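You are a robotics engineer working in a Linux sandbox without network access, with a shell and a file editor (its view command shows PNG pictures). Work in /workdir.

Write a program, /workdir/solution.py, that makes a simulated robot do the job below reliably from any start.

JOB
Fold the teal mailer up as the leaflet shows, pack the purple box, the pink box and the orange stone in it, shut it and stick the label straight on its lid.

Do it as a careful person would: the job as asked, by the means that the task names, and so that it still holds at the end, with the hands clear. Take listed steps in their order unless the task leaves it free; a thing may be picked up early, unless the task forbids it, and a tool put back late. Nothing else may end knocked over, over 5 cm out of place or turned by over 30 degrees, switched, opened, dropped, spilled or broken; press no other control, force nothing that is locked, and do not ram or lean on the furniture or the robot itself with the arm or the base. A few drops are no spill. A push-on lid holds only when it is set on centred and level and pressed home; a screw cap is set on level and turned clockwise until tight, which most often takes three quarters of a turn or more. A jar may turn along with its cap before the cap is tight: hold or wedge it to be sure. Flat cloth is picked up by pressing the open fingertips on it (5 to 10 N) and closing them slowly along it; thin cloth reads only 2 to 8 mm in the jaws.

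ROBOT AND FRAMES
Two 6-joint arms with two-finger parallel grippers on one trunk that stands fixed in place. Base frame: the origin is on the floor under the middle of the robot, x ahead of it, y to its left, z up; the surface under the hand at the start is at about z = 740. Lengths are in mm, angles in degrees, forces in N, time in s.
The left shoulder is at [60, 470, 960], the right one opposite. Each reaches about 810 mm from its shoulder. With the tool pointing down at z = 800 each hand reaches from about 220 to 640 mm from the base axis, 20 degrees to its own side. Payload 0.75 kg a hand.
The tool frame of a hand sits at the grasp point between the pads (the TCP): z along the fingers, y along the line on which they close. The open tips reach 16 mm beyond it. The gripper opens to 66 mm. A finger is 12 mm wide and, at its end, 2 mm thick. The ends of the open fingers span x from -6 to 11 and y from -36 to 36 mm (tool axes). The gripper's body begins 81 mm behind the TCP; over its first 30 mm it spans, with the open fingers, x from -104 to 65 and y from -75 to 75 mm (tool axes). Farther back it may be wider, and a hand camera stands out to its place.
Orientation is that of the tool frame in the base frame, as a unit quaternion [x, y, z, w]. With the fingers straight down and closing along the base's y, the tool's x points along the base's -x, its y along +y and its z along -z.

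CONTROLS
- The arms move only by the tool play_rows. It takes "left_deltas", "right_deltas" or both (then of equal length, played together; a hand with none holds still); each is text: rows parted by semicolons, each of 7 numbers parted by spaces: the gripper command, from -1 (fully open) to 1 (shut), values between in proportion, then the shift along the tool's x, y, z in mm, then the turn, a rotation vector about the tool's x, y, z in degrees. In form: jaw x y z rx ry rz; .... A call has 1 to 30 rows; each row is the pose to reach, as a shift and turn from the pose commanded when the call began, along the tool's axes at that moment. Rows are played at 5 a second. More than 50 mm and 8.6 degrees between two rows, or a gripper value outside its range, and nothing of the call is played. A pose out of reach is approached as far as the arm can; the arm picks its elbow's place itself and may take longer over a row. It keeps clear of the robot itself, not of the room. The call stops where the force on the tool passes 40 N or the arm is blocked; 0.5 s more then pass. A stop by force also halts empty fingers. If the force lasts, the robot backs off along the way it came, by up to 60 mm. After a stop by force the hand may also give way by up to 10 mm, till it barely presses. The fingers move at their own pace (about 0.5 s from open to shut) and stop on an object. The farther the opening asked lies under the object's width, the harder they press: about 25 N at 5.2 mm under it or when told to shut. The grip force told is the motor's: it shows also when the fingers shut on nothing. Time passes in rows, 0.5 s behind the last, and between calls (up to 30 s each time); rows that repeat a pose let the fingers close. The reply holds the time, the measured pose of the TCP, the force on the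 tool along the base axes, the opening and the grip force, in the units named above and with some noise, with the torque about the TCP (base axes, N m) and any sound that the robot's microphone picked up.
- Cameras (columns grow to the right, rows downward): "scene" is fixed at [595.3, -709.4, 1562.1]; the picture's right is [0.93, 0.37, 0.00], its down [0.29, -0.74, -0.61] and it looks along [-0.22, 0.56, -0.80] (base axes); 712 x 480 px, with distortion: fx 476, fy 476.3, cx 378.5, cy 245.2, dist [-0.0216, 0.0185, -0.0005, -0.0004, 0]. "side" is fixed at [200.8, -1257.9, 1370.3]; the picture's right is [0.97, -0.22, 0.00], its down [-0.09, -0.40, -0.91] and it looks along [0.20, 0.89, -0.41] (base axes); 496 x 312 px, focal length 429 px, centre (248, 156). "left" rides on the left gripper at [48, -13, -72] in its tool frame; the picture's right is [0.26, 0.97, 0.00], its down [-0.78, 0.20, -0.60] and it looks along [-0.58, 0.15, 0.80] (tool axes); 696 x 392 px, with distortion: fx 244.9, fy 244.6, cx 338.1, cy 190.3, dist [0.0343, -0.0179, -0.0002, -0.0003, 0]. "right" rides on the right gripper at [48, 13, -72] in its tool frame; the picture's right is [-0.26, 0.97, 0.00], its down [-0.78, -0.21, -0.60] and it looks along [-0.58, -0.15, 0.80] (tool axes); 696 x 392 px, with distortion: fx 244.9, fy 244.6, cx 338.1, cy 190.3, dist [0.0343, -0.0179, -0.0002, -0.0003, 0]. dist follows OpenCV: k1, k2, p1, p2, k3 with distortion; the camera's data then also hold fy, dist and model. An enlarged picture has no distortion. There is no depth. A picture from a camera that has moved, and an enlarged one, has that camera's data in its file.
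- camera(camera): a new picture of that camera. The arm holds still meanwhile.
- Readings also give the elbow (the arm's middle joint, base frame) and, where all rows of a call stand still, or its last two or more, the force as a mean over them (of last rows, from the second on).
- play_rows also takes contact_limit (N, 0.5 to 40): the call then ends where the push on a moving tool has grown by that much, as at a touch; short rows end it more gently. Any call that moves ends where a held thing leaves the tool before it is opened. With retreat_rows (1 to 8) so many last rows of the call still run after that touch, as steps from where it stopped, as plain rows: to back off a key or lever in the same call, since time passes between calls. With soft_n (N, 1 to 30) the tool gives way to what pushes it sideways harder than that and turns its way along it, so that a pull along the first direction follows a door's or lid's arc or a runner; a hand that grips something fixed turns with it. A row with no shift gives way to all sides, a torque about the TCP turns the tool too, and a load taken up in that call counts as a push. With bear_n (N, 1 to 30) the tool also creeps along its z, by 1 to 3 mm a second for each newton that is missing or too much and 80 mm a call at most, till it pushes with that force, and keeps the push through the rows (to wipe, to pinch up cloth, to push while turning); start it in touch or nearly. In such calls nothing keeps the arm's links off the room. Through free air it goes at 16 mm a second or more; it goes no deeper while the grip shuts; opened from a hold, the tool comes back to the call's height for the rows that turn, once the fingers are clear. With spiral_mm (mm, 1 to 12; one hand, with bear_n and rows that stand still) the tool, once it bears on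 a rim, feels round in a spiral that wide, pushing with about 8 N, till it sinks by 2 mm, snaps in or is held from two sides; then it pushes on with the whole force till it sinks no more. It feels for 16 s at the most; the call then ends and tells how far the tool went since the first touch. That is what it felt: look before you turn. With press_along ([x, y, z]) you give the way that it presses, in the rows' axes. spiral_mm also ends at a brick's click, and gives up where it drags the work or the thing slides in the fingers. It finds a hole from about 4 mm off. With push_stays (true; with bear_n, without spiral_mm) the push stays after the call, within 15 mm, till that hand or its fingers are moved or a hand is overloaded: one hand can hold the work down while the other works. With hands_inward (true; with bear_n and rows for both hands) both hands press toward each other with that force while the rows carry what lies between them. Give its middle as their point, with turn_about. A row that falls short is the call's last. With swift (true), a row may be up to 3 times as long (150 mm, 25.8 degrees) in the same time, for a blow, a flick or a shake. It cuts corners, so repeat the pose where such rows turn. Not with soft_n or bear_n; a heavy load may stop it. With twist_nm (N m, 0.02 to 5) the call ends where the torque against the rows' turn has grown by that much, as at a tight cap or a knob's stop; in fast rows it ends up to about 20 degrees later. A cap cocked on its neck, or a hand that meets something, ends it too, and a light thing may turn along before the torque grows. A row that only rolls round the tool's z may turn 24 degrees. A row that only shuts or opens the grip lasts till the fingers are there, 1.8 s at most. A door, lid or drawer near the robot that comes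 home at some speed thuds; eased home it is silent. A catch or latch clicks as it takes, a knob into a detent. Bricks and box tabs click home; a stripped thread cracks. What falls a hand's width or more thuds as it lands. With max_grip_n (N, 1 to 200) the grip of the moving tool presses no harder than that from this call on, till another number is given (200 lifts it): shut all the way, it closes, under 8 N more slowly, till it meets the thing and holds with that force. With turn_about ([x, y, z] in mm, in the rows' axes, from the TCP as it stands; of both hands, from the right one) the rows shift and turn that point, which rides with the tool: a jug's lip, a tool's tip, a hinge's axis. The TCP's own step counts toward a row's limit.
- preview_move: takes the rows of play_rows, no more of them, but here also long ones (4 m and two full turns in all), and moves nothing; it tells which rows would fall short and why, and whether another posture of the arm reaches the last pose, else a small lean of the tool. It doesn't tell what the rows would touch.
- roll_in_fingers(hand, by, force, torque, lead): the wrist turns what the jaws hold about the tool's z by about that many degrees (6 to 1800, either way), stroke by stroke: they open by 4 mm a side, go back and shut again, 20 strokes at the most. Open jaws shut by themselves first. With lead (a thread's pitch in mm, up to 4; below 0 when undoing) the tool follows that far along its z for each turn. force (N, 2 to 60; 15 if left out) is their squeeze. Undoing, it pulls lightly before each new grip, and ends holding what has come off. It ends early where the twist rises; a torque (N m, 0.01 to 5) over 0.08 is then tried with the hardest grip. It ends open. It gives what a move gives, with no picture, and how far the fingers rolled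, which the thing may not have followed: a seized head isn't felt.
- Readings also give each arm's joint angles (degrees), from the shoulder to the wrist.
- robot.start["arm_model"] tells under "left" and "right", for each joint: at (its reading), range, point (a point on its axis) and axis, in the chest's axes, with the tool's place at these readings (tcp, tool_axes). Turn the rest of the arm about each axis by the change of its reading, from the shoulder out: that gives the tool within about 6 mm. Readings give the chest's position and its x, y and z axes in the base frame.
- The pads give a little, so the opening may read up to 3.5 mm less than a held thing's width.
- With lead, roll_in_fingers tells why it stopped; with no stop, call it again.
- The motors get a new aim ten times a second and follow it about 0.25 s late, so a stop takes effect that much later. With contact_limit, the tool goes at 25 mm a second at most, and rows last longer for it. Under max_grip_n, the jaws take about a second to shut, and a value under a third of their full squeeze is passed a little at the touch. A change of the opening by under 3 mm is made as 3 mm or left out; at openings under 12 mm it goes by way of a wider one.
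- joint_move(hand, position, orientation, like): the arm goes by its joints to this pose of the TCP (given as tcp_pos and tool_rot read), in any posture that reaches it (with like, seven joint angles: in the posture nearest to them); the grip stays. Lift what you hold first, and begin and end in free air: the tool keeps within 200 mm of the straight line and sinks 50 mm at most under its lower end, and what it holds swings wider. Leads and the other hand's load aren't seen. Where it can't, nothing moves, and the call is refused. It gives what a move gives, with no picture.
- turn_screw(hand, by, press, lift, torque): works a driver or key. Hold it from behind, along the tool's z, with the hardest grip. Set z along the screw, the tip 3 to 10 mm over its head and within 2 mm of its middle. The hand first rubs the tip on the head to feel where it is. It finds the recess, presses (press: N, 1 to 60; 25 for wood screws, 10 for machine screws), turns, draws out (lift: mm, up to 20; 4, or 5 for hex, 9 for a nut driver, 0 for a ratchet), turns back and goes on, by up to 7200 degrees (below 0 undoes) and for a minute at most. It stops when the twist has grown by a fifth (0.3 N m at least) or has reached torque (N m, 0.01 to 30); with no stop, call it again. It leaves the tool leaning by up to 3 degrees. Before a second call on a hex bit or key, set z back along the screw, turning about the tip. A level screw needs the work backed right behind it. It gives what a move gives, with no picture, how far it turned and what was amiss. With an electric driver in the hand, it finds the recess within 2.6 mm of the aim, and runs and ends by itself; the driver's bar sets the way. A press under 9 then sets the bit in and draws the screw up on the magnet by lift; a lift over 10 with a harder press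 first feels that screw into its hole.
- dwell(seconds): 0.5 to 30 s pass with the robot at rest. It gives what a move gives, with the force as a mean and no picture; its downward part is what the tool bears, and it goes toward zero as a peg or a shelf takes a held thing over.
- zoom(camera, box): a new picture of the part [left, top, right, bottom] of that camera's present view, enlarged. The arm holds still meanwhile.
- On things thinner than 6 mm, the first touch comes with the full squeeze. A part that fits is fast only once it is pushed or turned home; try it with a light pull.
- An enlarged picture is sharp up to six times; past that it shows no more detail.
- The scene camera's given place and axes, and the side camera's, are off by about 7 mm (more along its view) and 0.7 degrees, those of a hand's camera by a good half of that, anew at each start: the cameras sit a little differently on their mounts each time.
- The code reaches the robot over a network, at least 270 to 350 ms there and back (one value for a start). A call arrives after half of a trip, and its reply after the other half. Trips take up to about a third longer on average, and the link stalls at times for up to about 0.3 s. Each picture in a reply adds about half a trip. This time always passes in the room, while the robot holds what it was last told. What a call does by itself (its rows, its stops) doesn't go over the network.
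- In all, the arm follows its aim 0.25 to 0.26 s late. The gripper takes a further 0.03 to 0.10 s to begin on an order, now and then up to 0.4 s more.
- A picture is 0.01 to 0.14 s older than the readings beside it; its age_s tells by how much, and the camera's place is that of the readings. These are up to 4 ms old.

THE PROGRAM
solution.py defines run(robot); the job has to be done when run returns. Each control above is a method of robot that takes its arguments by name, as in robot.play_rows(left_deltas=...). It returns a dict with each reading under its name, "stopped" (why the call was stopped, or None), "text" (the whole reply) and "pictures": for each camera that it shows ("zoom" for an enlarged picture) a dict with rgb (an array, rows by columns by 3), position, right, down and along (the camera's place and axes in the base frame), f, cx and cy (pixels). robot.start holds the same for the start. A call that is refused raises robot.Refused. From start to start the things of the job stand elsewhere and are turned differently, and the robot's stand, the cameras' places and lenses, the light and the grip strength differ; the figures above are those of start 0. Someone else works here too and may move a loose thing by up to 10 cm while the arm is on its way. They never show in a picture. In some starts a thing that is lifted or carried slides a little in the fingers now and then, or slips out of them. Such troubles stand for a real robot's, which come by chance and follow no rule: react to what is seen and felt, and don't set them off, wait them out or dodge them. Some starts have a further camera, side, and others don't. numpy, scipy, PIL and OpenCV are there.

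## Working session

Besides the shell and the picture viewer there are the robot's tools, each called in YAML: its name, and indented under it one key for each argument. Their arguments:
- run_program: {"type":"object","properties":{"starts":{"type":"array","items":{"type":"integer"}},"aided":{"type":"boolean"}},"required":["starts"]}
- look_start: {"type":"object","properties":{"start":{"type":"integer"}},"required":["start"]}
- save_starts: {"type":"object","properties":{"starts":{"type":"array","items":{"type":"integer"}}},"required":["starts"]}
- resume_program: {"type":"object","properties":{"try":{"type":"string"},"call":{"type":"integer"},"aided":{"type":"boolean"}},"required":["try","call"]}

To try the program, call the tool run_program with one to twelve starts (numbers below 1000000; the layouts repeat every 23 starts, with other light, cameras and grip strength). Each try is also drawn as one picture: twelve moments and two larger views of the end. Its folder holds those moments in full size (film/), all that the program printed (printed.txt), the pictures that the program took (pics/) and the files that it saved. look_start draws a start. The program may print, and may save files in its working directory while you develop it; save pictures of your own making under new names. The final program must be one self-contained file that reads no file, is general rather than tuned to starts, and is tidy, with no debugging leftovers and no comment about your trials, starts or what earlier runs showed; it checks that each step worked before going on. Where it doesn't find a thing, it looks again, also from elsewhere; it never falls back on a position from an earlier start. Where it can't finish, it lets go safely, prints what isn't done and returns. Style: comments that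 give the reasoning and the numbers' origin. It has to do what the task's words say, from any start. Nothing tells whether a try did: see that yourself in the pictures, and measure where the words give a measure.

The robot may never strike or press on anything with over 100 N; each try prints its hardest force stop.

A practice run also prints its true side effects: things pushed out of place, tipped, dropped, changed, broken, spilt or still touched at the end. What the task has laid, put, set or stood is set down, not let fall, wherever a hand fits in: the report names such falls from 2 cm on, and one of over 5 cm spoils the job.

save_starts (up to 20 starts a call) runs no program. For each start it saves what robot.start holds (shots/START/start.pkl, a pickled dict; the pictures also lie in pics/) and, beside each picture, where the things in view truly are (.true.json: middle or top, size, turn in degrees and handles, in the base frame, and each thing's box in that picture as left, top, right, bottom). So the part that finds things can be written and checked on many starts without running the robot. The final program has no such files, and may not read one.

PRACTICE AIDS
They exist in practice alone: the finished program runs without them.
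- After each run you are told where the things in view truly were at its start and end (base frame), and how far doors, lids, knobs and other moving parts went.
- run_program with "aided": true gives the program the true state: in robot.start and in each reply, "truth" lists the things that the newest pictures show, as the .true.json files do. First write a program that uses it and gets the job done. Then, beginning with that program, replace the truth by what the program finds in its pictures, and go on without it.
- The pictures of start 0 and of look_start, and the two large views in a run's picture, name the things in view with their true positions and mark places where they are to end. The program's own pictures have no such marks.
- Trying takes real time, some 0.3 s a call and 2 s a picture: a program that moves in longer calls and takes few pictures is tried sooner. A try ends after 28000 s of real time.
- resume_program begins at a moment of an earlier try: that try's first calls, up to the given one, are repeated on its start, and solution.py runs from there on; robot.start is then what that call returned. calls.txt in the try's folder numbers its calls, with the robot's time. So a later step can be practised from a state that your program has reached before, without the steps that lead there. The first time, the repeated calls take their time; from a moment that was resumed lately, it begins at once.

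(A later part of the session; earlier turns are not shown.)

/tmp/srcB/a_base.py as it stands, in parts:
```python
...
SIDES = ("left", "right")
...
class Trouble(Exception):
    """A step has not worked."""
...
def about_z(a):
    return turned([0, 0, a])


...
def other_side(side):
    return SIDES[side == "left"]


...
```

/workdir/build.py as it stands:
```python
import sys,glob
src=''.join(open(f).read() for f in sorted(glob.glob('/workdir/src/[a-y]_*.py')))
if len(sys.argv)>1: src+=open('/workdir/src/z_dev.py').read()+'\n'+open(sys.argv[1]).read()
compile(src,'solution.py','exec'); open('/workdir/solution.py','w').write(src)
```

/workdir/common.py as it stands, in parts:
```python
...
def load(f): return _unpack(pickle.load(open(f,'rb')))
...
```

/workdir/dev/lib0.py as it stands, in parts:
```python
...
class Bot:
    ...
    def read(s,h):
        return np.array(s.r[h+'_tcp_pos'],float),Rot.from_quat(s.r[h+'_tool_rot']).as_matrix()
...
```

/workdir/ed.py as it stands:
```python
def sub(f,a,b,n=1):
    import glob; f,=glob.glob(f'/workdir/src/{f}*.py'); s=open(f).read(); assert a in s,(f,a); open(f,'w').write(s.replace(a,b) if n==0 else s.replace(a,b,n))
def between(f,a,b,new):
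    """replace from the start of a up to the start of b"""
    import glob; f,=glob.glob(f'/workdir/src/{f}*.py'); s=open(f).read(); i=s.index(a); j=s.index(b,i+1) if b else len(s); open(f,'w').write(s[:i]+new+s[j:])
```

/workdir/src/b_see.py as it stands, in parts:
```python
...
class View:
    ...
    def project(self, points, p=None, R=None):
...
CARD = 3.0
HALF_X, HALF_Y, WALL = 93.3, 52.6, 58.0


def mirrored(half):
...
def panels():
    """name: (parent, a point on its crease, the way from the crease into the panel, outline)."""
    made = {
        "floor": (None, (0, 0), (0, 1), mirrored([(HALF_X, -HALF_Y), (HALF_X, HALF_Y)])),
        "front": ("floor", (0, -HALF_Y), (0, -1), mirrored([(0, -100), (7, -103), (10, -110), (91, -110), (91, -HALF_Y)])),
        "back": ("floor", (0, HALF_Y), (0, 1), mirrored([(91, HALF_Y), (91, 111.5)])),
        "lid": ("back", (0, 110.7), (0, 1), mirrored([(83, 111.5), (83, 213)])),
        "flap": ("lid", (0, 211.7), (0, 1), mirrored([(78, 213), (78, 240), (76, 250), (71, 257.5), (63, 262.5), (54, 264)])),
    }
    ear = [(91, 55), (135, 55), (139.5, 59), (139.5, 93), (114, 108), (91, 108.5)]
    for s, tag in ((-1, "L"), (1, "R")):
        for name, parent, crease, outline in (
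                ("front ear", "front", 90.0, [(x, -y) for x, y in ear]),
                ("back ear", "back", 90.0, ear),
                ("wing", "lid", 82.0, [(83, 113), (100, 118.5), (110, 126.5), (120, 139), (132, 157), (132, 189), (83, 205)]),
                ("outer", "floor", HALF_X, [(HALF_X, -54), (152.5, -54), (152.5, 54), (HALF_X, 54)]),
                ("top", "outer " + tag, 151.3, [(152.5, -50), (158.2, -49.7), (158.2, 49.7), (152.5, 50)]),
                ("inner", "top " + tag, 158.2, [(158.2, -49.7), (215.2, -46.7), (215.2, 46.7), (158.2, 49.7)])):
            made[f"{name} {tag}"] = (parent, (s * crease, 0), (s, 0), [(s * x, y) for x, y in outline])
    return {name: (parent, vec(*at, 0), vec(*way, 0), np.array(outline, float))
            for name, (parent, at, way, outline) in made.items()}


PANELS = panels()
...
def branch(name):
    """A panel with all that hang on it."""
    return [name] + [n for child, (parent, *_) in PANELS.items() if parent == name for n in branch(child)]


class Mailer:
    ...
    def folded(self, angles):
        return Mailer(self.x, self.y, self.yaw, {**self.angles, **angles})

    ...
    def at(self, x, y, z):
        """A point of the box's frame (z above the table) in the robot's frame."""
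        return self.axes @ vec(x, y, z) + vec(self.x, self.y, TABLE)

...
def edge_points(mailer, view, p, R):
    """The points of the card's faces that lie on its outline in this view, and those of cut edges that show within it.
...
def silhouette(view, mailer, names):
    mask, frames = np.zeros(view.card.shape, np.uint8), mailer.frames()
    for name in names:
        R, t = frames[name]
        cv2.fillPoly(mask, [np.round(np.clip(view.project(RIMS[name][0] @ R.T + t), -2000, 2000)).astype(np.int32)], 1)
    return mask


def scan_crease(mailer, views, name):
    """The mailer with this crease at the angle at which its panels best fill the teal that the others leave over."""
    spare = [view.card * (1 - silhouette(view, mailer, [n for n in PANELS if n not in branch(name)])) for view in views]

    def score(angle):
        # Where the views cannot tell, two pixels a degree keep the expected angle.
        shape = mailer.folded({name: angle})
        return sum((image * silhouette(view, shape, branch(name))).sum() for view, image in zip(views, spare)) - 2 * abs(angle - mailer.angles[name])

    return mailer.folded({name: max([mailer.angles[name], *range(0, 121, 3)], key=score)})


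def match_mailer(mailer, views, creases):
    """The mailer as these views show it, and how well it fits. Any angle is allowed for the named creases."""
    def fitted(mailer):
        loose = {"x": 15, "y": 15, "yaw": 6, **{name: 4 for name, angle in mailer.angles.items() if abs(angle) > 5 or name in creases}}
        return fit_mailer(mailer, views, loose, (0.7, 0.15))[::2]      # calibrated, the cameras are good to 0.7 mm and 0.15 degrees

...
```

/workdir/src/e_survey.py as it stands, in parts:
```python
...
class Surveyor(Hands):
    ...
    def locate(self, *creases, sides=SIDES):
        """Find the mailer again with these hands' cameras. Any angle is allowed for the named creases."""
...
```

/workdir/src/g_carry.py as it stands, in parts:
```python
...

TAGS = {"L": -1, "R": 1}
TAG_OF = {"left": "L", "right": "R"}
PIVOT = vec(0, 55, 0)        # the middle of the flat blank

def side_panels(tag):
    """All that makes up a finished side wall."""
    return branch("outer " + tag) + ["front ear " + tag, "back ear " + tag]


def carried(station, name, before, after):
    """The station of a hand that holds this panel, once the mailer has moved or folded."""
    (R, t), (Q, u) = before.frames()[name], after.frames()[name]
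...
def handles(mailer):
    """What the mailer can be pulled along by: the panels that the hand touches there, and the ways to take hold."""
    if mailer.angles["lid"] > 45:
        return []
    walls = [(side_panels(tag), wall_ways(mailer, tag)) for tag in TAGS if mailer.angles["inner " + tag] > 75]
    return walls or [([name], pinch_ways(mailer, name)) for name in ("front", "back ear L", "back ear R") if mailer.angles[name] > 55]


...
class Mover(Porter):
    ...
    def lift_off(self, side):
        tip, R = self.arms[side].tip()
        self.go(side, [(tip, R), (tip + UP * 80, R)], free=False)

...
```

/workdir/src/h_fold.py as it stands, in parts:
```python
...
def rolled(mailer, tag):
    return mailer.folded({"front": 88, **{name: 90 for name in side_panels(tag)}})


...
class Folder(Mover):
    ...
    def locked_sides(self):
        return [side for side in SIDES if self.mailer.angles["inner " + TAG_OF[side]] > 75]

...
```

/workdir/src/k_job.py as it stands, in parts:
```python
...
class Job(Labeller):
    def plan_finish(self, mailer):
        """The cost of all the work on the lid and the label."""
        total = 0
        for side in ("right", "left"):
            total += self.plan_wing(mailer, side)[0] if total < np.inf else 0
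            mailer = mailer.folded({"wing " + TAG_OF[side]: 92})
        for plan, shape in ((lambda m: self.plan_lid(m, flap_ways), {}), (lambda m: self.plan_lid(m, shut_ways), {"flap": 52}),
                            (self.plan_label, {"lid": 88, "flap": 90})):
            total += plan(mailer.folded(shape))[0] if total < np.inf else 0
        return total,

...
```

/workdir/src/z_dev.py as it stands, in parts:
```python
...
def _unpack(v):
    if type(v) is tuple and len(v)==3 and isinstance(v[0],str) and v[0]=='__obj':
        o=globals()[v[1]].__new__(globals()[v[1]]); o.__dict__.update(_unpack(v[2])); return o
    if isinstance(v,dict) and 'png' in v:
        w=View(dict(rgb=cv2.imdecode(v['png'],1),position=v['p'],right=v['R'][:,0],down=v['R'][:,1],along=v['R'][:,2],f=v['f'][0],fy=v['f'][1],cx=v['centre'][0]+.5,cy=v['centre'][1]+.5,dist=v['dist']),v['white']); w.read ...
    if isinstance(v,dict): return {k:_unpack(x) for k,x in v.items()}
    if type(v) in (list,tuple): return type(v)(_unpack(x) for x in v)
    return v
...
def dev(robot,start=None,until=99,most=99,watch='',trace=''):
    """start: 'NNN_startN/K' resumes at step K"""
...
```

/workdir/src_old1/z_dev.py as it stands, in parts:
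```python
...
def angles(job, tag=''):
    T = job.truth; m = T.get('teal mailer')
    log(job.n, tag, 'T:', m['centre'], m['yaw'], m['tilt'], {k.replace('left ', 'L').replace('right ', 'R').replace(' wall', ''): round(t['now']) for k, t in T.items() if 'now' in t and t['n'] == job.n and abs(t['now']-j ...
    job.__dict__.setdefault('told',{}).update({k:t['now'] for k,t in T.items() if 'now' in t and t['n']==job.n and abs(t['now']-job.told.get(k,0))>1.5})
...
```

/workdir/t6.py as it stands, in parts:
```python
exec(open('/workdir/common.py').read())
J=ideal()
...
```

```bash
cd /workdir && cat src/i_lid.py && cat > x.py <<'EOF'
def run(robot):
    dev(robot, start='114_start0/11', most=2, watch='pack fold_wing fold_flap shut', until=20)
EOF
python3 build.py x.py
```

```text
# ---------------------------------------------------------------- packing and shutting

# The three do not fit side by side with room for fingers, so the long box goes across the other two.
# All stay clear of the walls, where the lid's wings and flap come down.
# name: X and Y in the mailer, the height of what it lies on, the turn of its long side.
BERTHS = {"orange stone": (-28, 4, CARD, 90), "pink box": (37, 4, CARD, 90), "purple box": (3, 4, CARD + 18, 0)}


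def berth_of(mailer, name):
    x, y, z, turn = BERTHS[name]
    return Thing(mailer.at(x, y, z + GOODS[name][2] / 2), mailer.yaw + turn, GOODS[name])


def lid_ways(mailer, tag):
    """Ways to take the upright lid from above, just under the flap's crease."""
    Q = mailer.frames()["lid"][0]
    for x, slant, roll in itertools.product((20, 45), (0, 15, 30), (0, 180)):
        R = turned(Q[:, 2] * slant * -TAGS[tag]) @ tool_axes(-Q[:, 1], Q[:, 2]) @ about_z(roll)
        station = (mailer.on("lid", TAGS[tag] * x, 200), R, jaw_for(40))
        yield slant / 8 + x / 10, [backed(station, 85), station]


def wing_ways(mailer, tag):
    """Ways to push a wing round with the shut fingers, from behind the upright lid."""
    s, name = TAGS[tag], "wing " + tag
    for lean, slant, roll in itertools.product((25, 40), (15, 30, 45), range(0, 360, 45)):
        arc = [touching(mailer.folded({name: a}), name, (s * 120, 176), leaning(-mailer.axes[:, 1], np.interp(a, [0, 100], [5, lean]), -s * slant, roll))
               for a in np.linspace(mailer.angles[name] - 20, peak_of(name), 16)]
        yield 0, [raised(arc[0], 50)] + arc


def steady_ways(mailer, tag):
    """Ways to press the box on the table by the outer edge of a side wall."""
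    s = TAGS[tag]
    for lean, roll in itertools.product((20, 30, 40), (0, 180)):
        station = (mailer.at(s * 91, -10, 62.5), leaning(s * mailer.axes[:, 0], lean, 0, roll), SHUT)
        yield abs(lean - 30) / 5, [raised(station, 50), station]


def flap_ways(mailer, tag):
    """Ways to pinch the flap and bend it forward. The lid is left where it stands."""
    Q = mailer.frames()["flap"][0]
    for x, slant, roll, peak in itertools.product((10, 30), (0, 15, 30), (0, 180), (100, 90, 80)):
        R = turned(Q[:, 2] * slant * -TAGS[tag]) @ tool_axes(-Q[:, 1], Q[:, 2]) @ about_z(roll)
        grip = (mailer.on("flap", TAGS[tag] * x, 228), R, jaw_for(40))
        arc = [carried(grip, "flap", mailer, mailer.folded({"flap": a})) for a in np.linspace(mailer.angles["flap"], peak, 9)[1:]]
        yield slant / 8 + (100 - peak), [backed(grip, 60), grip] + arc


def shut_ways(mailer, tag):
    """The near finger bends the flap down and in, so that it passes inside the front wall; the far one takes the lid home."""
    s, rear = TAGS[tag], mailer.axes[:, 1]
    for x, slant, roll in itertools.product((10, 30), (0, 15, 30), (0, 180)):
        def tips(lid, flap):
            shape = mailer.folded({"lid": lid, "flap": flap})
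            return shape.on("flap", s * x, np.interp(lid, [15, 50, 64, 73], [252, 244, 243, 233]), -CARD / 2), shape.on("lid", s * x, 181, -CARD / 2)

        def station(near, far):
            across = unit(far - near)
            R = turned(across * s * slant) @ tool_axes(cross(across, mailer.axes[:, 0]), across) @ about_z(roll)
            return (near + far) / 2 - R[:, 2] * 5 * sind(slant), R, jaw_for(np.linalg.norm(far - near))

        span = 66 * unit(rear + 0.3 * UP)
        stations = [station(tips(*a)[0], tips(*a)[0] + span) for a in ((0, mailer.angles["flap"] - 12), (4, 60), (14, 75), (28, 88), (40, 98))]
        stations += [station(*tips(*a)) for a in ((48, 108), (50, 118), (58, 118), (66, 114), (73, 104))]
        stations += [station(tips(lid, 90)[1] - opening * (rear * cosd(lean) + UP * sind(lean)), tips(lid, 90)[1])
                     for lid, opening, lean in ((81, 44, 12), (90, 50, 8))]
        yield slant / 8, [raised(stations[0], 35)] + stations


class Closer(Folder):
    def plan_packing(self, mailer):
        """The cost of packing the goods, each with the hand on whose side it lies. It is higher if one has to be moved first."""
        total, packed = 0, []
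        for name in BERTHS:
            berth, side = berth_of(mailer, name), side_of(self.things[name])
            ways = list(carry_ways(self.things[name], berth, mailer))
            around = self.around(side, GOODS, [mailer], [])
            around.things += packed
            cost = self.best(side, ways, around, 10)[0]
            if np.isinf(cost):
                cost = 60 + self.best(side, [(cost, stations[2:]) for cost, stations in ways], around, 10)[0]
            total, packed = total + cost, packed + [berth.solid]
        return total

    def pack(self, name):
        """Lay one of the goods in its berth, and see that it is there."""
        berth = berth_of(self.mailer, name)
        self.spot(name)
        if self.plan_shift(name, berth)[2] is None:
            self.put_aside(name, card_points(self.mailer), berth)
        self.shift(name, berth)
        self.locate()
        self.spot(name)
        corners = np.abs(self.mailer.local(self.things[name].solid.points) - (0, 2, 0))
        if corners[:, 0].max() > 76 or corners[:, 1].max() > 54:
            raise Trouble(f"the {name} does not lie where it should")

    def plan_wing(self, mailer, side):
        name = "wing " + TAG_OF[side]
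        return self.pair(side, wing_ways(mailer, TAG_OF[side]), [name], lid_ways(mailer, TAG_OF[other_side(side)]), ["lid", "flap"], swung(mailer, name))

    def fold_wing(self, side):
        """One hand holds the lid while the other folds a wing."""
        name, holder = "wing " + TAG_OF[side], other_side(side)
        _, work, hold = self.staged(lambda mailer: self.plan_wing(mailer, side), f"fold the {name}")
        self.approach(side, work)
        self.take_hold(holder, *hold)
        self.bear_down(holder, 4)
        self.push_round(side, name, work, self.mailer.angles[name] - 20)
        self.mailer = self.mailer.folded({name: rest_of(name)})
        self.let_go(holder, 85)
        self.locate(name)
        if self.mailer.angles[name] < 84:
            raise Trouble(f"the {name} has not stayed in")

    def plan_lid(self, mailer, ways):
        """One hand works on the lid while the other presses the box down."""
        return cheapest(self.pair(side, ways(mailer, TAG_OF[side]), branch("lid"), steady_ways(mailer, tag), side_panels(tag) + ["wing " + tag], [mailer])
                        for side, tag in zip(SIDES, "RL"))

    def steadied(self, ways, purpose):
        side, work, hold = self.staged(lambda mailer: self.plan_lid(mailer, ways), purpose)
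        self.approach(side, work)
        self.press(other_side(side), hold)
        return side, work

    def fold_flap(self):
        side, (above, grip, *arc) = self.steadied(flap_ways, "fold the flap")
        self.take_hold(side, above, grip)
        self.go(side, arc, turn=5, free=False)
        self.go(side, arc[-2:3:-1], turn=5, free=False)
        self.let_go(side)
        self.mailer = self.mailer.folded({"flap": rest_after(self.mailer.angles["flap"] + np.linalg.norm(turn_of(arc[-1][1] @ grip[1].T)))})
        self.lift_off(other_side(side))
        self.locate("flap")
        if self.mailer.angles["flap"] < 30:
            raise Trouble("the flap has not stayed bent")

    def shut(self):
        side, (_, *path) = self.steadied(shut_ways, "shut the lid")
        self.go(side, path[:1], step=15)
        for part in (path[1:7], path[7:9], path[9:10], path[10:11], path[11:]):
            self.go(side, part, step=5, turn=3, glide=True, free=False)
        self.go(side, [self.arms[side].pushing(path[-1], -8 * UP)], step=4, free=False)
        self.go(side, [path[-1], raised(path[-1], 70)], step=10, free=False)
        self.mailer = self.mailer.folded({"lid": 88, "flap": 90})
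        self.lift_off(other_side(side))
        self.locate("lid")
        if self.mailer.angles["lid"] < 82:
            raise Trouble("the lid has not stayed shut")
```

resume_program:
  try: "114_start0"
  call: 357
  aided: true

```text
start 0: the program ran to its end; ended at 1414 s after 187 calls; force stops 0; side effects: none; picture: runs/115_start0/film.png
truly, at the start (base frame, mm): teal mailer middle [381.0, 49.0, 741.0], turned -98.0 degrees; purple box middle [580.0, 199.0, 748.0], turned 20.0 degrees; teal mailer inside top [385.0, 48.0, 743.0], turned -98.0 degrees; pink box middle [355.0, -234.0, 748.0], turned 34.0 degrees; orange stone middle [581.0, -182.0, 749.0], turned 150.0 degrees; label middle [453.0, -355.0, 815.0], turned -90.0 degrees; teal mailer front wall middle [301.0, 59.0, 741.0], turned to -0.0 degrees (shut 90.0, open 0.0); teal mailer left front ear middle [316.0, 171.0, 741.0], turned to -0.0 degrees (shut 90.0, open 0.0); teal mailer left outer wall middle [397.0, 170.0, 741.0], turned to -0.0 degrees (shut 90.0, open 0.0); teal mailer back wall middle [462.0, 38.0, 741.0], turned to -0.0 degrees (shut 90.0, open 0.0); teal mailer right front ear middle [287.0, -53.0, 741.0], turned to -0.0 degrees (shut 90.0, open 0.0); teal mailer right outer wall middle [365.0, -73.0, 741.0], turned to -0.0 degrees (shut 90.0, open 0.0); teal mailer left wall top middle [401.0, 202.0, 741.0], turned to 0.0 degrees (shut 90.0, open 0.0); teal mailer left back ear middle [475.0, 150.0, 741.0], turned to 0.0 degrees (shut 90.0, open 0.0); teal mailer right inner wall middle [357.0, -136.0, 741.0], turned to 0.0 degrees (shut 90.0, open 0.0); teal mailer right wall top middle [361.0, -105.0, 741.0], turned to 0.0 degrees (shut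 90.0, open 0.0)
truly, at the end (base frame, mm): teal mailer middle [383.0, 40.0, 742.0], turned -90.0 degrees; purple box middle [390.0, 40.0, 768.0], turned 92.0 degrees; pink box middle [388.0, 4.0, 751.0], turned 180.0 degrees; orange stone middle [385.0, 69.0, 752.0], turned 93.0 degrees; label middle [453.0, -355.0, 815.0], turned -90.0 degrees; teal mailer right wall top middle [383.0, -50.0, 800.0], turned to 89.8 degrees (shut 90.0, open 0.0); teal mailer left wall top middle [383.0, 131.0, 799.0], turned to 94.9 degrees (shut 90.0, open 0.0); teal mailer left front ear middle [353.0, 130.0, 769.0], turned to 89.5 degrees (shut 90.0, open 0.0); teal mailer right front ear middle [354.0, -50.0, 769.0], turned to 89.4 degrees (shut 90.0, open 0.0); teal mailer left lid wing middle [384.0, 123.0, 776.0], turned to 89.1 degrees (shut 90.0, open 0.0); teal mailer right lid wing middle [384.0, -42.0, 776.0], turned to 90.0 degrees (shut 90.0, open 0.0); teal mailer right outer wall middle [383.0, -53.0, 771.0], turned to 89.5 degrees (shut 90.0, open 0.0); teal mailer left outer wall middle [382.0, 134.0, 771.0], turned to 89.6 degrees (shut 90.0, open 0.0); teal mailer right inner wall middle [383.0, -46.0, 771.0], turned to 89.5 degrees (shut 90.0, open 0.0); teal mailer left inner wall middle [383.0, 127.0, 770.0], turned to 85.4 degrees (shut 90.0, open 0.0); teal mailer right back ear middle [412.0, -50.0, 769.0], turned to 89.5 degrees (shut 90.0, open 0.0)
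truly, parts that move: teal mailer front wall turns from 90 (shut) to 0 (open) degrees: -0 at the start, -0 to 90.5 on the way, 89.3 at the end; teal mailer left front ear turns from 90 (shut) to 0 (open) degrees: -0 at the start, -0 to 90.2 on the way, 89.5 at the end; teal mailer left outer wall turns from 90 (shut) to 0 (open) degrees: -0 at the start, -0 to 90.4 on the way, 89.6 at the end; teal mailer back wall turns from 90 (shut) to 0 (open) degrees: -0 at the start, -0 to 91.2 on the way, 91.1 at the end; teal mailer right front ear turns from 90 (shut) to 0 (open) degrees: -0 at the start, -0 to 90.1 on the way, 89.4 at the end; teal mailer right outer wall turns from 90 (shut) to 0 (open) degrees: -0 at the start, -0 to 90.4 on the way, 89.5 at the end; teal mailer left wall top turns from 90 (shut) to 0 (open) degrees: 0 at the start, 0 to 98.8 on the way, 94.9 at the end; teal mailer left back ear turns from 90 (shut) to 0 (open) degrees: 0 at the start, 0 to 91 on the way, 89.5 at the end
While shutting the lid: the lid has not stayed shut.
While shutting the lid: the lid has not stayed shut.
```

```bash
cd /workdir && ./L 6 320
```

```text
/workdir/runs/115_start0
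STEP 11 @357 placing the tray t=922 cpu=1
    357 plan pack the box 195
STEP 12 @357 packing the orange stone t=922 cpu=5
    360 rec orange stone 6 (array([ -1.7, -11.9,   0. ]), np.float64(0.0))
    360 shift orange stone [ 579. -194.] -> [385.  61.]
    362 rec orange stone 3 (array([ -3.7, -11.3,   0. ]), np.float64(-0.5))
    379 loc (382,33,-88) d1 e(1.3,-6.9,-0.4) 604:0.88 feL83/89 beL83/89 feR84/89
    382 rec orange stone 6 (array([-0.5, -6.3,  0. ]), np.float64(0.0))
STEP 13 @382 packing the pink box t=0 cpu=8
    385 rec pink box 3 (array([-2.4, -8.7,  0. ]), np.float64(-0.5))
    385 shift pink box [ 318. -344.] -> [387.  -4.]
    387 rec pink box 2 (array([-2.5, -6.7,  0. ]), np.float64(-0.5))
    400 loc (383,33,-88) d1 e(2.4,-7.2,-0.4) 631:0.83 feL83/89 feR83/89 beR83/89
    403 rec pink box 3 (array([ 2.8, -8.4,  0. ]), np.float64(0.5))
STEP 14 @403 packing the purple box t=0 cpu=12
    406 rec purple box 3 (array([ 3.8, -7.5,  0. ]), np.float64(-1.0))
    406 shift purple box [643. 281.] -> [388.  30.]
    408 rec purple box 3 (array([ 1.3, -5.3,  0. ]), np.float64(-1.0))
    424 loc (383,33,-89) d1 e(2.6,-7.3,-1.2) 675:0.84 feL83/89 beL83/89 feR82/89 beR83/89
    427 rec purple box 7 (array([ 1.7, -5.3,  1. ]), np.float64(0.0))
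STEP 15 @427 placing the packed tray t=0 cpu=16
    427 plan finish the box 130
STEP 16 @427 folding the lid's right wing t=0 cpu=18
    427 plan fold the wing R 35r
    443 loc (384,33,-90) d2 e(1.4,-6.6,-0.9) 714:0.84 715:0.85 feL83/89 beL83/89 feR82/89 beR83/89 wR89/90
STEP 17 @443 folding the lid's left wing t=0 cpu=20
    443 plan fold the wing L 28l
    459 loc (386,33,-90) d1 e(1.8,-6.9,-0.9) 741:0.84 feL83/89 beL83/89 wL89/89 feR82/89 beR83/89
STEP 18 @459 folding the flap t=0 cpu=22
    459 plan fold the flap 13l
    469 fold_flap3 l A [-28.2  39.3 162.7] B [-28.2  39.2 160.6] lag [ 1.8 -2.1  0.6] F [-3. -3.  4.] o 2.1 24.7
         tray[-7. -2.  2.]-0.1 fr89 fl89 wL89 feR89 beR89 oR90 tR90 iR90 wR90
    471 fold_flap4 l A [-27.2  44.2 171.8] B [-27.2  43.  170.1] lag [ 2.8 -0.8  1. ] F [ 1. -1.  1.] o 2.1 25.2
         tray[-7. -2.  2.]-0.1 fr89 fl56 wL89 feR89 beR89 oR90 tR90 iR90 wR90
    478 loc (387,33,-90) d1 e(3.0,-7.4,-0.3) 735:0.84 734:0.84 fl46/45 feL83/89 feR83/89 beR83/89
STEP 19 @478 shutting the lid t=0 cpu=24
    478 plan shut the lid 21l
    484 shut2 l A [-31.3 100.8 215. ] B [-31.3  37.6 196. ] lag [-1.  -0.1 -0.6] F [ 0. -0.  2.] o 66.0 0.1
         tray[-6. -3.  2.]1.3 fr89 fl45 wL89 feR89 beR89 oR90 tR90 iR90 wR90
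  ! 486 stopped in row 30 (left hand): the held thing left the tool; the commanded pose is now the measured one None 
    490 shut4 l A [-25.8 -32.7 101.9] B [-25.9   0.4 113.6] lag [ 4.5 -2.7  4.6] F [4. 3. 1.] o 35.1 1.6
         tray[-6. -3.  1.]1.3 li42 fl121 tL91 wL89 feR89 beR90 oR90 tR90 iR90 wR90
    492 shut4 l A [-25.6 -43.4  78.7] B [-25.5 -12.2  95.9] lag [ 4.8 -3.9  2.9] F [ 0. -2.  6.] o 35.7 3.3
         tray[-6. -3.  1.]1.3 fr90 li59 fl118 wL89 feR89 beR90 oR90 tR90 iR90 wR90
    494 shut4 l A [-25.6 -48.9  74.1] B [-25.2 -15.5  86.7] lag [ 4.9 -4.   1.6] F [-5. -6.  4.] o 35.7 3.0
         tray[-6. -3.  1.]0.3 fr90 li68 fl108 wL89 feR89 beR90 oR90 tR90 iR90 wR90
    496 shut4 l A [-26.1 -56.5  70.2] B [-25.6 -13.5  80. ] lag [4.5 0.8 4. ] F [-2. -2.  3.] o 44.1 0.7
         tray[-6. -3.  1.]0.3 fr90 li74 fl102 wL89 feR89 beR90 oR90 tR90 iR90 wR90
    498 shut4 l A [-27.1 -64.4  60.8] B [-26.5 -14.3  68.3] lag [3.5 1.1 3.2] F [-2. -3.  3.] o 50.7 0.1
         tray[-6. -3.  1.]0.3 fr90 li84 fl95 wL89 feR89 beR90 oR90 tR90 iR90 wR90
    500 shut5 l A [-31.7 -67.5  52.6] B [-30.8 -17.3  59.5] lag [5.1 2.4 5. ] F [3. 2. 7.] o 50.7 1.2
         tray[-6. -3.  1.]0.3 fr89 li91 fl88 tL91 feR89 beR90 oR89 tR90 iR90 wR90
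    502 shut6 l A [-30.6 -64.9 128. ] B [-30.4 -15.  134.9] lag [-0.2  0.5  0.1] F [ 0. -0. -3.] o 50.4 0.1
         tray[-6. -3.  2.]0.3 fr89 li91 fl88 tL91 feR89 beR90 oR90 tR90 iR90 wR90
    508 loc (385,32,-90) d2 e(1.1,-7.0,-0.4) 693:0.88 667:0.91 ba90/91 li81/91 fl90/88 feL83/89 feR83/89 beR84/90
  TROUBLE 508 the lid has not stayed shut ['shut']
    517 loc (386,32,-90) d1 e(1.9,-7.5,-0.3) 699:0.88 674:0.90 li82/91 feL83/89 beL84/90 feR83/89 beR84/90
    517 plan shut the lid 40r
    523 shut2 r A [ 29.9  74.5 190.1] B [ 30.1  11.5 171.4] lag [-0.4 -0.  -0.2] F [-0.  1.  2.] o 65.7 0.0
         tray[-7. -2.  2.]0.3 fr89 ba91 li91 fl88 feL89 beL90 oL90 tL93 iL86 wL89
    525 shut4 r A [ 31.  -35.8  92.3] B [ 30.9  -1.8 105.8] lag [ 0.6 -0.6 -0.9] F [-7.  4. -2.] o 36.6 0.0
         tray[-8. -3.  2.]0.3 li91 fl88 feL89 beL90 oL90 tL95 iL86 wL89 tR90 wR90
    527 shut4 r A [ 30.8 -40.7  72.5] B [ 30.8 -12.1  90. ] lag [0.5 1.2 0.5] F [-2. -0.  2.] o 33.6 0.1
         tray[-8. -3.  2.]0.3 fr89 li91 fl88 feL89 beL90 oL90 tL95 iL86 wL89 tR90
    529 shut4 r A [ 30.9 -46.1  68.7] B [ 30.8 -15.4  82.4] lag [0.5 1.  0.6] F [ 5. -2.  1.] o 33.6 0.1
         tray[-8. -3.  2.]0.3 fr89 li91 fl88 feL89 beL90 oL90 tL95 iL86 wL89 tR90
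    531 shut4 r A [ 30.8 -59.7  63.7] B [ 30.9 -16.9  73.1] lag [0.5 0.8 0.5] F [ 4. -3.  1.] o 43.8 0.2
         tray[-8. -3.  2.]0.3 fr89 li91 fl88 feL89 beL90 oL90 tL95 iL85 wL89 tR90
    533 shut4 r A [ 29.9 -67.9  55.1] B [ 30.  -18.6  62.3] lag [-0.4 -0.   0.7] F [ 5. -3.  1.] o 49.8 0.0
         tray[-8. -3.  2.]0.3 fr89 li91 fl88 feL89 beL90 oL90 tL95 iL85 wL89 tR90
    535 shut5 r A [ 32.7 -69.   51.7] B [ 32.2 -19.5  58.9] lag [-5.   2.4  9.8] F [-0. -0. 11.] o 50.1 0.8
         tray[-8. -3.  1.]0.3 fr89 li92 fl88 feL89 beL90 oL90 tL95 iL85 wL89 feR89
    537 shut6 r A [ 31.  -66.6 124.6] B [ 31.1 -17.3 131.5] lag [ 0.7  1.3 -0. ] F [-3.  1. -3.] o 49.8 0.0
         tray[-8. -3.  2.]0.3 fr89 li92 fl88 feL89 beL90 oL90 tL95 iL85 wL89 tR90
    543 loc (385,33,-90) d2 e(2.2,-7.1,-0.4) 712:0.88 681:0.90 li82/92 feL83/90 beL84/90 tL90/95 iL90/85 feR83/89 beR84/90
  TROUBLE 543 the lid has not stayed shut ['shut']
While shutting the lid: the lid has not stayed shut.
While shutting the lid: the lid has not stayed shut.
```

```bash
cd /workdir && grep -n "^def " common.py; sed -n '/^class Mailer/,/^def fit_mailer/p' src/b_see.py | head -120; cat > /tmp/t.py <<'EOF'
exec(open('common.py').read())
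d=_unpack(pickle.load(open('runs/115_start0/v/0508_loc.pkl','rb')))
views=d['views']; m=d['after']
print({k:round(v) for k,v in m.angles.items()})
ims=[]
for v in views:
    im=cv2.resize(v.rgb[...,::-1],None,fx=4,fy=4,interpolation=cv2.INTER_CUBIC)
    names, spots, pixels, across, cut = edge_points(m, v, v.p, v.R)
    for p in pixels: cv2.circle(im,tuple(int(c) for c in (p+.5)*4),2,(0,0,255),-1)
    c=(v.project(m.at(0,0,30))*4).astype(int); x0,y0=max(0,c[0]-450),max(0,c[1]-330)
    ims.append(cv2.resize(im[y0:y0+660,x0:x0+900],(900,660)))
cv2.imwrite('m.png',np.hstack(ims))
EOF
python3 /tmp/t.py
```

```text
5:def load(f): return _unpack(pickle.load(open(f,'rb')))
6:def sheet(ims,cols,w=None):
11:def drawn(v,m):
17:def ideal():
22:def fmt(v): return f"{'--' if np.isinf(v) else int(v):>4}"
24:def layout(L):
31:def plan_view(J,extra=(),k=0.6):
class Mailer:
    """Where the mailer lies and how far each crease is folded."""

    def __init__(self, x, y, yaw, angles=None):
        self.x, self.y, self.yaw = x, y, yaw
        self.angles = dict(angles or {name: 0.0 for name in PANELS if name != "floor"})

    def copy(self, **changes):
        made = Mailer(self.x, self.y, self.yaw, self.angles)
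        made.__dict__.update(changes)
        return made

    def folded(self, angles):
        return Mailer(self.x, self.y, self.yaw, {**self.angles, **angles})

    @property
    def axes(self):
        return about_z(self.yaw)

    def at(self, x, y, z):
        """A point of the box's frame (z above the table) in the robot's frame."""
        return self.axes @ vec(x, y, z) + vec(self.x, self.y, TABLE)

    def local(self, point):
        return (np.asarray(point, float) - vec(self.x, self.y, TABLE)) @ self.axes

    def frames(self):
        """For each panel the rotation and shift that take the flat blank's mid-plane to its place."""
        frames = {"floor": (self.axes, vec(self.x, self.y, TABLE + CARD / 2))}
        for name, (parent, crease, way, _) in PANELS.items():
            if parent:
                R, t = frames[parent]
                fold = turned(cross(way, UP) * self.angles[name])
                frames[name] = (R @ fold, t + R @ (crease - fold @ crease))
        return frames

    def on(self, name, x, y, z=0.0):
        """Where the blank's point (x, y) on this panel is, z off its mid-plane towards the inner face."""
        R, t = self.frames()[name]
        return R @ vec(x, y, z) + t


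def inside(outline, points):
    """Which of the 2D points lie in the polygon."""
    a, b = outline, np.roll(outline, -1, 0)
    x, y = points[:, :1], points[:, 1:2]
    straddles = (a[:, 1] > y) != (b[:, 1] > y)
    with np.errstate(divide="ignore", invalid="ignore"):
        beyond = x < a[:, 0] + (y - a[:, 1]) * (b[:, 0] - a[:, 0]) / (b[:, 1] - a[:, 1])
    return (straddles & beyond).sum(1) % 2 == 1


def surface_samples(name):
    outline = PANELS[name][3]
    grid = np.stack(np.meshgrid(*[np.arange(a + 8, b, 18) for a, b in zip(outline.min(0), outline.max(0))]), -1).reshape(-1, 2)
    grid = grid[inside(outline, grid)]
    return np.vstack([RIMS[name][0][::2], np.c_[grid, np.zeros(len(grid))]])


SURFACES = {name: surface_samples(name) for name in PANELS}


def card_points(mailer, names=PANELS):
    frames = mailer.frames()
    return np.vstack([SURFACES[name] @ frames[name][0].T + frames[name][1] for name in names])


def card_along(frames, eye, points):
    """How far along the ray from the eye through each point (1 = the point) the first panel lies."""
    first = np.full(len(points), np.inf)
    for name, (R, t) in frames.items():
        origin, rays = (eye - t) @ R, (points - eye) @ R
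        outline = PANELS[name][3]
        for face in (-CARD / 2, CARD / 2):
            with np.errstate(divide="ignore", invalid="ignore"):
                reach = (face - origin[2]) / rays[:, 2]
            hits = origin[:2] + rays[:, :2] * reach[:, None]
            near = np.flatnonzero((reach > 0) & (reach < first) & (hits > outline.min(0)).all(1) & (hits < outline.max(0)).all(1))
            near = near[inside(outline, hits[near])]
            first[near] = reach[near]
    return first


def edge_points(mailer, view, p, R):
    """The points of the card's faces that lie on its outline in this view, and those of cut edges that show within it.

    Returns their panel's name, their place on the blank, their pixels, the edge's normal there, and which are cuts."""
    frames = mailer.frames()
    parts = []
    for name, (Q, t) in frames.items():
        rim, out, cut = RIMS[name]
        face = rim + UP * CARD / 2 * np.sign((p - t) @ Q[:, 2])
        parts.append((np.full(len(rim), name), face, face @ Q.T + t, rim, rim @ Q.T + t, out @ Q.T, np.cross(out, UP) @ Q.T, cut))
    columns = [np.concatenate(column) for column in zip(*parts)]
    pixels = view.project(columns[2], p, R)
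    keep = ((columns[2] - p) @ R[:, 2] > 25) & (pixels > 4).all(1) & (pixels < np.subtract(view.teal.shape[::-1], 5)).all(1)
    names, spots, points, rims, middles, normals, tangents, cut = (column[keep] for column in columns)
    sight = (points - p) / np.linalg.norm(points - p, axis=1)[:, None]
    side = np.cross(tangents, sight)
    side /= np.linalg.norm(side, axis=1)[:, None] + 1e-9
    facing = (side * normals).sum(1)
    side *= np.sign(facing)[:, None]
    outline = np.isinf(card_along(frames, p, points + 4 * side))
    cut = cut & ~outline & (middles[:, 2] > TABLE + 12) & ((normals * sight).sum(1) < -0.3)
    cut[cut] = card_along(frames, p, middles[cut] + normals[cut]) > 1
    spots, points = np.where(cut[:, None], rims, spots), np.where(cut[:, None], middles, points)
    pixels = view.project(points, p, R)
    along = view.project(points + 0.5 * tangents, p, R) - pixels
    across = np.c_[along[:, 1], -along[:, 0]] / (np.linalg.norm(along, axis=1)[:, None] + 1e-9)
    across *= np.sign((across * (view.project(points + 0.5 * side, p, R) - pixels)).sum(1))[:, None]
    keep = cut | (outline & (np.abs(facing) > 0.15))
    return names[keep], spots[keep], pixels[keep], across[keep], cut[keep]


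def teal_edges(view, pixels, across, cut, reach):
    """Along each normal the nearest strong step from teal to something that is not the (black) robot.

    For a cut edge it is the nearest brown line with teal on both sides."""
    steps = np.arange(-reach - 4, reach + 4.1, 0.5)
    line = pixels[:, None] + across[:, None] * steps[None, :, None]
{'front': 90, 'back': 90, 'lid': 81, 'flap': 90, 'front ear L': 83, 'back ear L': 83, 'wing L': 89, 'outer L': 89, 'top L': 90, 'inner L': 90, 'front ear R': 83, 'back ear R': 84, 'wing R': 89, 'outer R': 88, 'top R': 90, 'inner R': 90}
```

View /workdir/m.png

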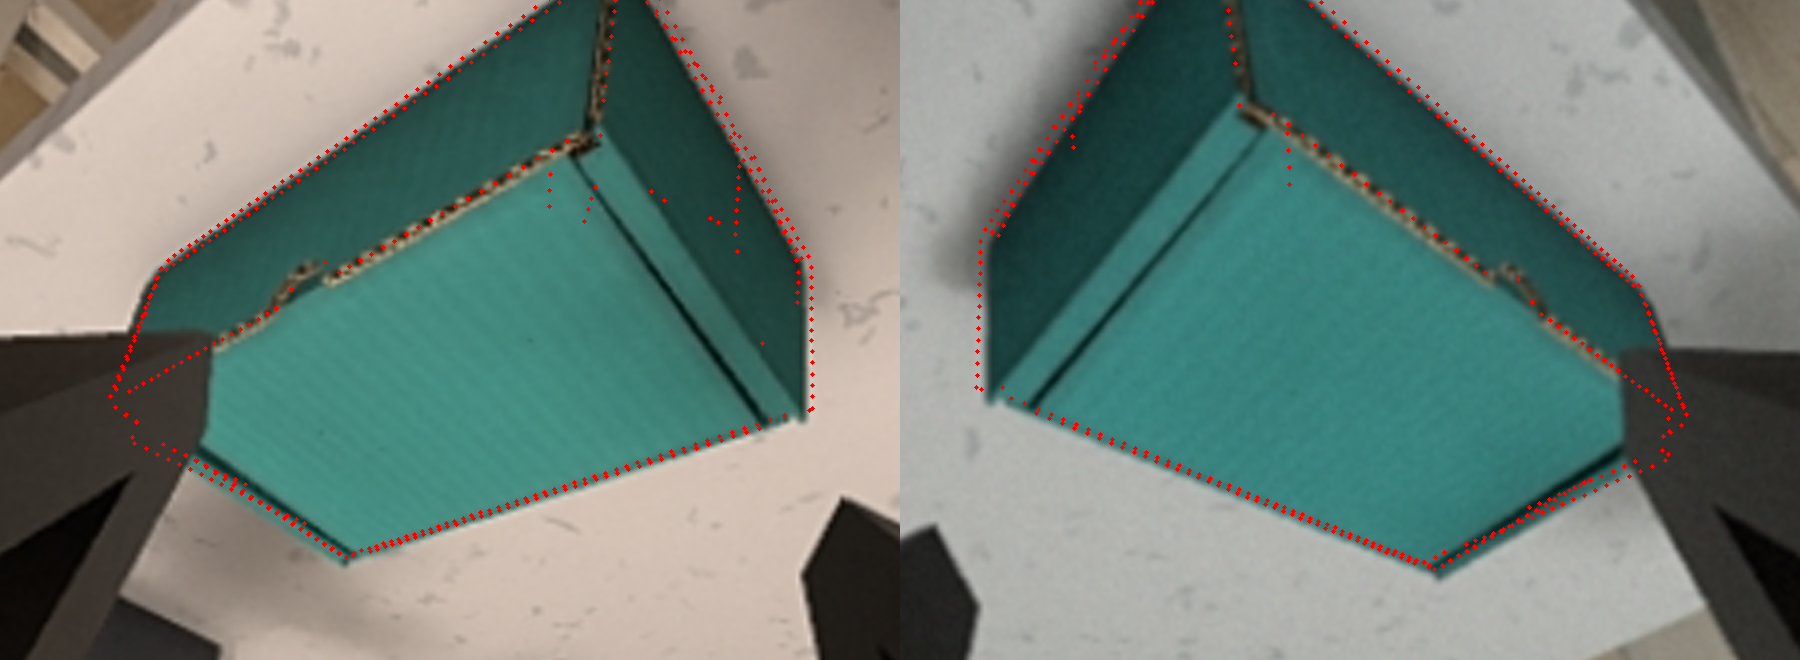

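```bash
cd /workdir && cat > /tmp/e.py <<'EOF'
from ed import *
sub('b_see','''    spare = [view.card * (1 - silhouette(view, mailer, [n for n in PANELS if n not in branch(name)])) for view in views]
''','''    others = [n for n in PANELS if n not in branch(name)]
    spare = [view.card * (1 - cv2.dilate(silhouette(view, mailer, others), np.ones((5, 5), np.uint8))) for view in views]
''')
sub('g_','''TAGS = {"L": -1, "R": 1}
''','')
sub('g_','''def side_panels(tag):
    """All that makes up a finished side wall."""
    return branch("outer " + tag) + ["front ear " + tag, "back ear " + tag]


''','')
sub('b_see','''class Mailer:
''','''def side_panels(tag):
    """All that makes up a finished side wall."""
    return branch("outer " + tag) + ["front ear " + tag, "back ear " + tag]


class Mailer:
''')
sub('b_see','''HALF_X, HALF_Y, WALL = 93.3, 52.6, 58.0
''','''HALF_X, HALF_Y, WALL = 93.3, 52.6, 58.0
TAGS = {"L": -1, "R": 1}
''')
sub('b_see','    for s, tag in ((-1, "L"), (1, "R")):\n','    for tag, s in TAGS.items():\n')
sub('b_see','''    @property
    def axes(self):
        return about_z(self.yaw)
''','''    @property
    def axes(self):
        return about_z(self.yaw)

    def locked(self):
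        """The tags of the sides that are rolled and locked."""
        return [tag for tag in TAGS if self.angles["inner " + tag] > 75]
''')
sub('b_see','''    def fitted(mailer):
        loose = {"x": 15, "y": 15, "yaw": 6, **{name: 4 for name, angle in mailer.angles.items() if abs(angle) > 5 or name in creases}}
''','''    rigid = [name for tag in mailer.locked() for name in side_panels(tag) + ["front", "back"]]

    def fitted(mailer):
        moving = [name for name, angle in mailer.angles.items() if name in creases or (abs(angle) > 5 and name not in rigid)]
        loose = {"x": 15, "y": 15, "yaw": 6, **dict.fromkeys(moving, 4)}
''')
sub('g_','for tag in TAGS if mailer.angles["inner " + tag] > 75]','for tag in mailer.locked()]')
sub('h_','''        return [side for side in SIDES if self.mailer.angles["inner " + TAG_OF[side]] > 75]''','''        return [side for side in SIDES if TAG_OF[side] in self.mailer.locked()]''')
sub('h_','{"front": 88, **{name: 90','{"front": 89, "back": 89, **{name: 90')
sub('i_','''        self.mailer = self.mailer.folded({"lid": 88, "flap": 90})
        self.lift_off(other_side(side))
        self.locate("lid")
        if self.mailer.angles["lid"] < 82:
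            raise Trouble("the lid has not stayed shut")''','''        self.mailer = self.mailer.folded(CLOSED)
        self.lift_off(other_side(side))
        self.locate("lid")
        # Unless its flap is in, the lid springs more than half way open.
        if self.mailer.angles["lid"] < 75:
            raise Trouble("the lid has not stayed shut")
        self.mailer = self.mailer.folded(CLOSED)''')
sub('i_','''

def berth_of''','''CLOSED = {"lid": 91, "flap": 89}


def berth_of''')
sub('k_','(self.plan_label, {"lid": 88, "flap": 90})','(self.plan_label, CLOSED)')
EOF
PYTHONPATH=. python3 /tmp/e.py; cat src/j_label.py; cat > /tmp/t.py <<'EOF'
exec(open('common.py').read())
d=load('runs/115_start0/v/0508_loc.pkl')
m=d['before'].folded({k:90 for k in PANELS if 'ear' in k})
for lid in (91,60):
  r,fit=match_mailer(m.folded({'lid':lid}),d['views'],('lid',)); print(r.angles['lid'],fit['share'])
EOF
python3 /tmp/t.py
```

```text
# ---------------------------------------------------------------- the label

TAB = 38                 # its free edge bends up about a line this far in
LID = 59.6               # the shut lid's face above the table
STUCK_AT = 18            # the label's middle along the lid, a little to the right as in the leaflet


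def label_station(middle, axes, corner, bend, skew, roll, opening=0.0, depth=0.0):
    """The hand at a front corner of the flat label, with that corner bent up into the plane of the pads.

    The fingers lie in that plane, turned by skew from straight ahead. Open jaws have their lower finger under the flat corner."""
    plane = axes @ turned(vec(-bend, 0, 0))
    under = max(0.0, TAB * sind(bend) + 5 - opening / 2) if opening else 0.0
    tip = middle + axes @ vec(corner * 39, TAB - LABEL[1] / 2, 0) + plane @ vec(0, 16 - TAB + depth, -under)
    return tip, plane @ about_z(-skew) @ tool_axes(vec(0, 1, 0), UP) @ about_z(roll), jaw_for(opening)


def label_ways(mailer, label):
    """Ways to peel the label off by a corner, which alone frees it, and to lay it on the lid."""
    feeder, lid = (vec(*label.middle[:2], FEED), label.axes), (mailer.at(STUCK_AT, 0, LID + 1), mailer.axes)
    for corner, skew, roll, take, lay in itertools.product((1, -1), (-15, 0, 15, 30, 45, 60, 75), (0, 180), (20, 30, 40, 50, 60), (30, 40, 50)):
        hold = (corner, take, -corner * skew, roll)
        opening, depth = min(66, 2 * TAB * sind(take) + 14), TAB * (1 - cosd(take))
        grip, laid = label_station(*feeder, *hold), label_station(*lid, corner, lay, -corner * skew, roll)
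        yield (take + lay + abs(skew - 15)) / 10, [label_station(*feeder, *hold, opening, depth - 45), label_station(*feeder, *hold, opening, depth),
                                                   grip, raised(grip, 90), raised(laid, 100), laid, backed(laid, 40, jaw_for(20))]


def find_stuck_label(views, mailer):
    """Where the white label lies on the teal lid, and how well it matched."""
    def evidence(points):
        return vote([view.seen(-view.card, points + UP * (TABLE + LID + 2)) for view in views])

    pattern = [(-1, oblong(*LABEL / 2 + (8, 3))), (1, oblong(*LABEL / 2)), (0.1, oblong(*LABEL / 2 - 7))]
    _, place, yaw = match(evidence, [pattern], region(mailer.at(STUCK_AT, 0, 0), 35), mailer.yaw + np.arange(-30, 31, 3), 2)
    score, place, yaw = match(evidence, [pattern], region(place, 4), yaw + np.arange(-3, 3.1, 0.5), 0.5)
    return Thing((*place, TABLE + LID + 1), yaw, (*LABEL, 1)), score


class Labeller(Closer):
    def tack_ways(self, side, mailer):
        """Ways to press the shut fingers on the middle of the label."""
        spot = mailer.at(STUCK_AT, 10, LID + 1)
        home = unit((self.arms[side].points[1] - spot) * (1, 1, 0))
        for heading, lean, roll in itertools.product((0, -40, 40, -80, 80), (10, 25, 40), (0, 90, -90)):
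            station = (spot, leaning(about_z(heading) @ home, lean, 0, roll), SHUT)
            yield lean / 8 + abs(heading) / 40, [raised(station, 60), station]

    def plan_label(self, mailer):
        """One hand brings the label; the other tacks it down, or it would stay on the finger."""
        ways = list(label_ways(mailer, self.things["label"]))
        return cheapest(self.pair(side, ways, [*PANELS, "label"], self.tack_ways(other_side(side), mailer), PANELS, [mailer]) for side in SIDES)

    def spot_label(self):
        middle, side = self.things["label"].middle, side_of(self.things["label"])
        self.park(other_side(side))
        for distance in (230, 330):
            label, score = find_label(self.peer(side, middle, distance), region(middle, 130))
            if score > FOUND:
                self.things.update(label=label, feeder=feeder_of(label))
                return
        raise Trouble("the label is not on its feeder")

    def lay_label(self):
        self.spot_label()
        side, stations, tack = self.staged(self.plan_label, "bring the label")
        _, at, grip, up, over, laid, _ = stations
        helper = other_side(side)
        self.approach(side, stations)
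        self.go(side, [at], step=8, settle=True)
        self.go(side, [grip] * 4, step=5, glide=True, max_grip_n=200)
        self.go(side, [raised(grip, 25)], step=3)
        self.go(side, [up], step=8)
        self.travel(side, over)
        # The label slides on the lid until it is pressed, so it can be put straight first.
        for tries_left in (3, 2, 1, 0):
            self.go(side, [raised(laid, 10)], step=15)
            self.go(side, [laid], step=4, settle=True)
            label, score = find_stuck_label([self.peer(helper, tack[1][0], 220, 25)], self.mailer)
            if score < FOUND:
                raise Trouble("the label has not come along")
            wanted, turn = self.mailer.at(STUCK_AT, 0, LID + 1), wrap(self.mailer.yaw - label.yaw)
            off = self.mailer.local(label.middle) - self.mailer.local(wanted)
            if not tries_left or (abs(off[0]) < 6 and abs(off[1]) < 1.5 and abs(turn) < 1.5):
                break
            self.go(side, [raised(laid, 10)], step=5)
            laid = (wanted + about_z(turn) @ (laid[0] - label.middle), about_z(turn) @ laid[1], SHUT)
        self.press(helper, tack)
        self.go(side, [backed(laid, 0, jaw_for(10))] * 3)
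        self.go(side, [backed(laid, 40, jaw_for(10))], step=3)
        self.lift_off(helper)
        self.park(side)
        del self.things["label"]

    def smooth_ways(self, side):
        """Ways to dab the whole label, from the middle outwards. Wiping would drag the light box along."""
        spots = sorted(itertools.product((-41, -21, 0, 21, 41), (-33, 0, 33)), key=lambda spot: (abs(spot[1]), abs(spot[0])))
        for cost, (_, (_, R, _)) in self.tack_ways(side, self.mailer):
            dabs = [(self.mailer.at(STUCK_AT + x, y, LID + 1), R, SHUT) for x, y in spots]
            yield cost + 40 * (1 + R[2, 2]), [raised(dabs[0], 60)] + dabs

    def smooth(self):
        self.locate()
        _, side, stations = cheapest((cost, side, stations) for side in SIDES
                                     for cost, stations in [self.best(side, self.smooth_ways(side), self.around(side, PANELS, others=[]))])
        if stations is None:
            raise Trouble("the hands have no room to press the label on")
        self.approach(side, stations)
        for dab in stations[1:]:
            pressed = self.arms[side].pushing(dab, -12 * UP)
            self.go(side, [raised(dab, 8), dab, pressed, pressed, pressed], step=8, free=False)
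            self.go(side, [dab, raised(dab, 8)], step=8, free=False)
        self.go(side, [raised(dab, 70)])
        self.locate("lid")
        label, score = find_stuck_label([self.peer(side, self.mailer.at(STUCK_AT, 0, LID), 220)], self.mailer)
        if score < FOUND or abs(wrap(label.yaw - self.mailer.yaw)) > 5 or self.mailer.angles["lid"] < 82:
            raise Trouble("the label does not sit straight on the shut lid")
95.80263368233935 0.8059490084985835
82.77354613930186 0.7667103538663171
```

```bash
cd /workdir && cat > /tmp/e.py <<'EOF'
from ed import *
sub('j_','''        self.locate("lid")
        label, score''','''        self.see_shut()
        label, score''')
sub('j_',' > 5 or self.mailer.angles["lid"] < 82:',' > 5:')
sub('j_','straight on the shut lid")','straight on the lid")')
sub('i_','''        self.locate("lid")
        # Unless its flap is in, the lid springs more than half way open.
''','''        self.see_shut()

    def see_shut(self):
        """Unless its flap is in, the lid springs half way open."""
        self.locate("lid")
''')
EOF
PYTHONPATH=. python3 /tmp/e.py; cat > x.py <<'EOF'
def run(robot):
    dev(robot, start='115_start0/19', most=1, watch='lay_label', trace='smooth')
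EOF
python3 build.py x.py
```

```text
(no output)
```

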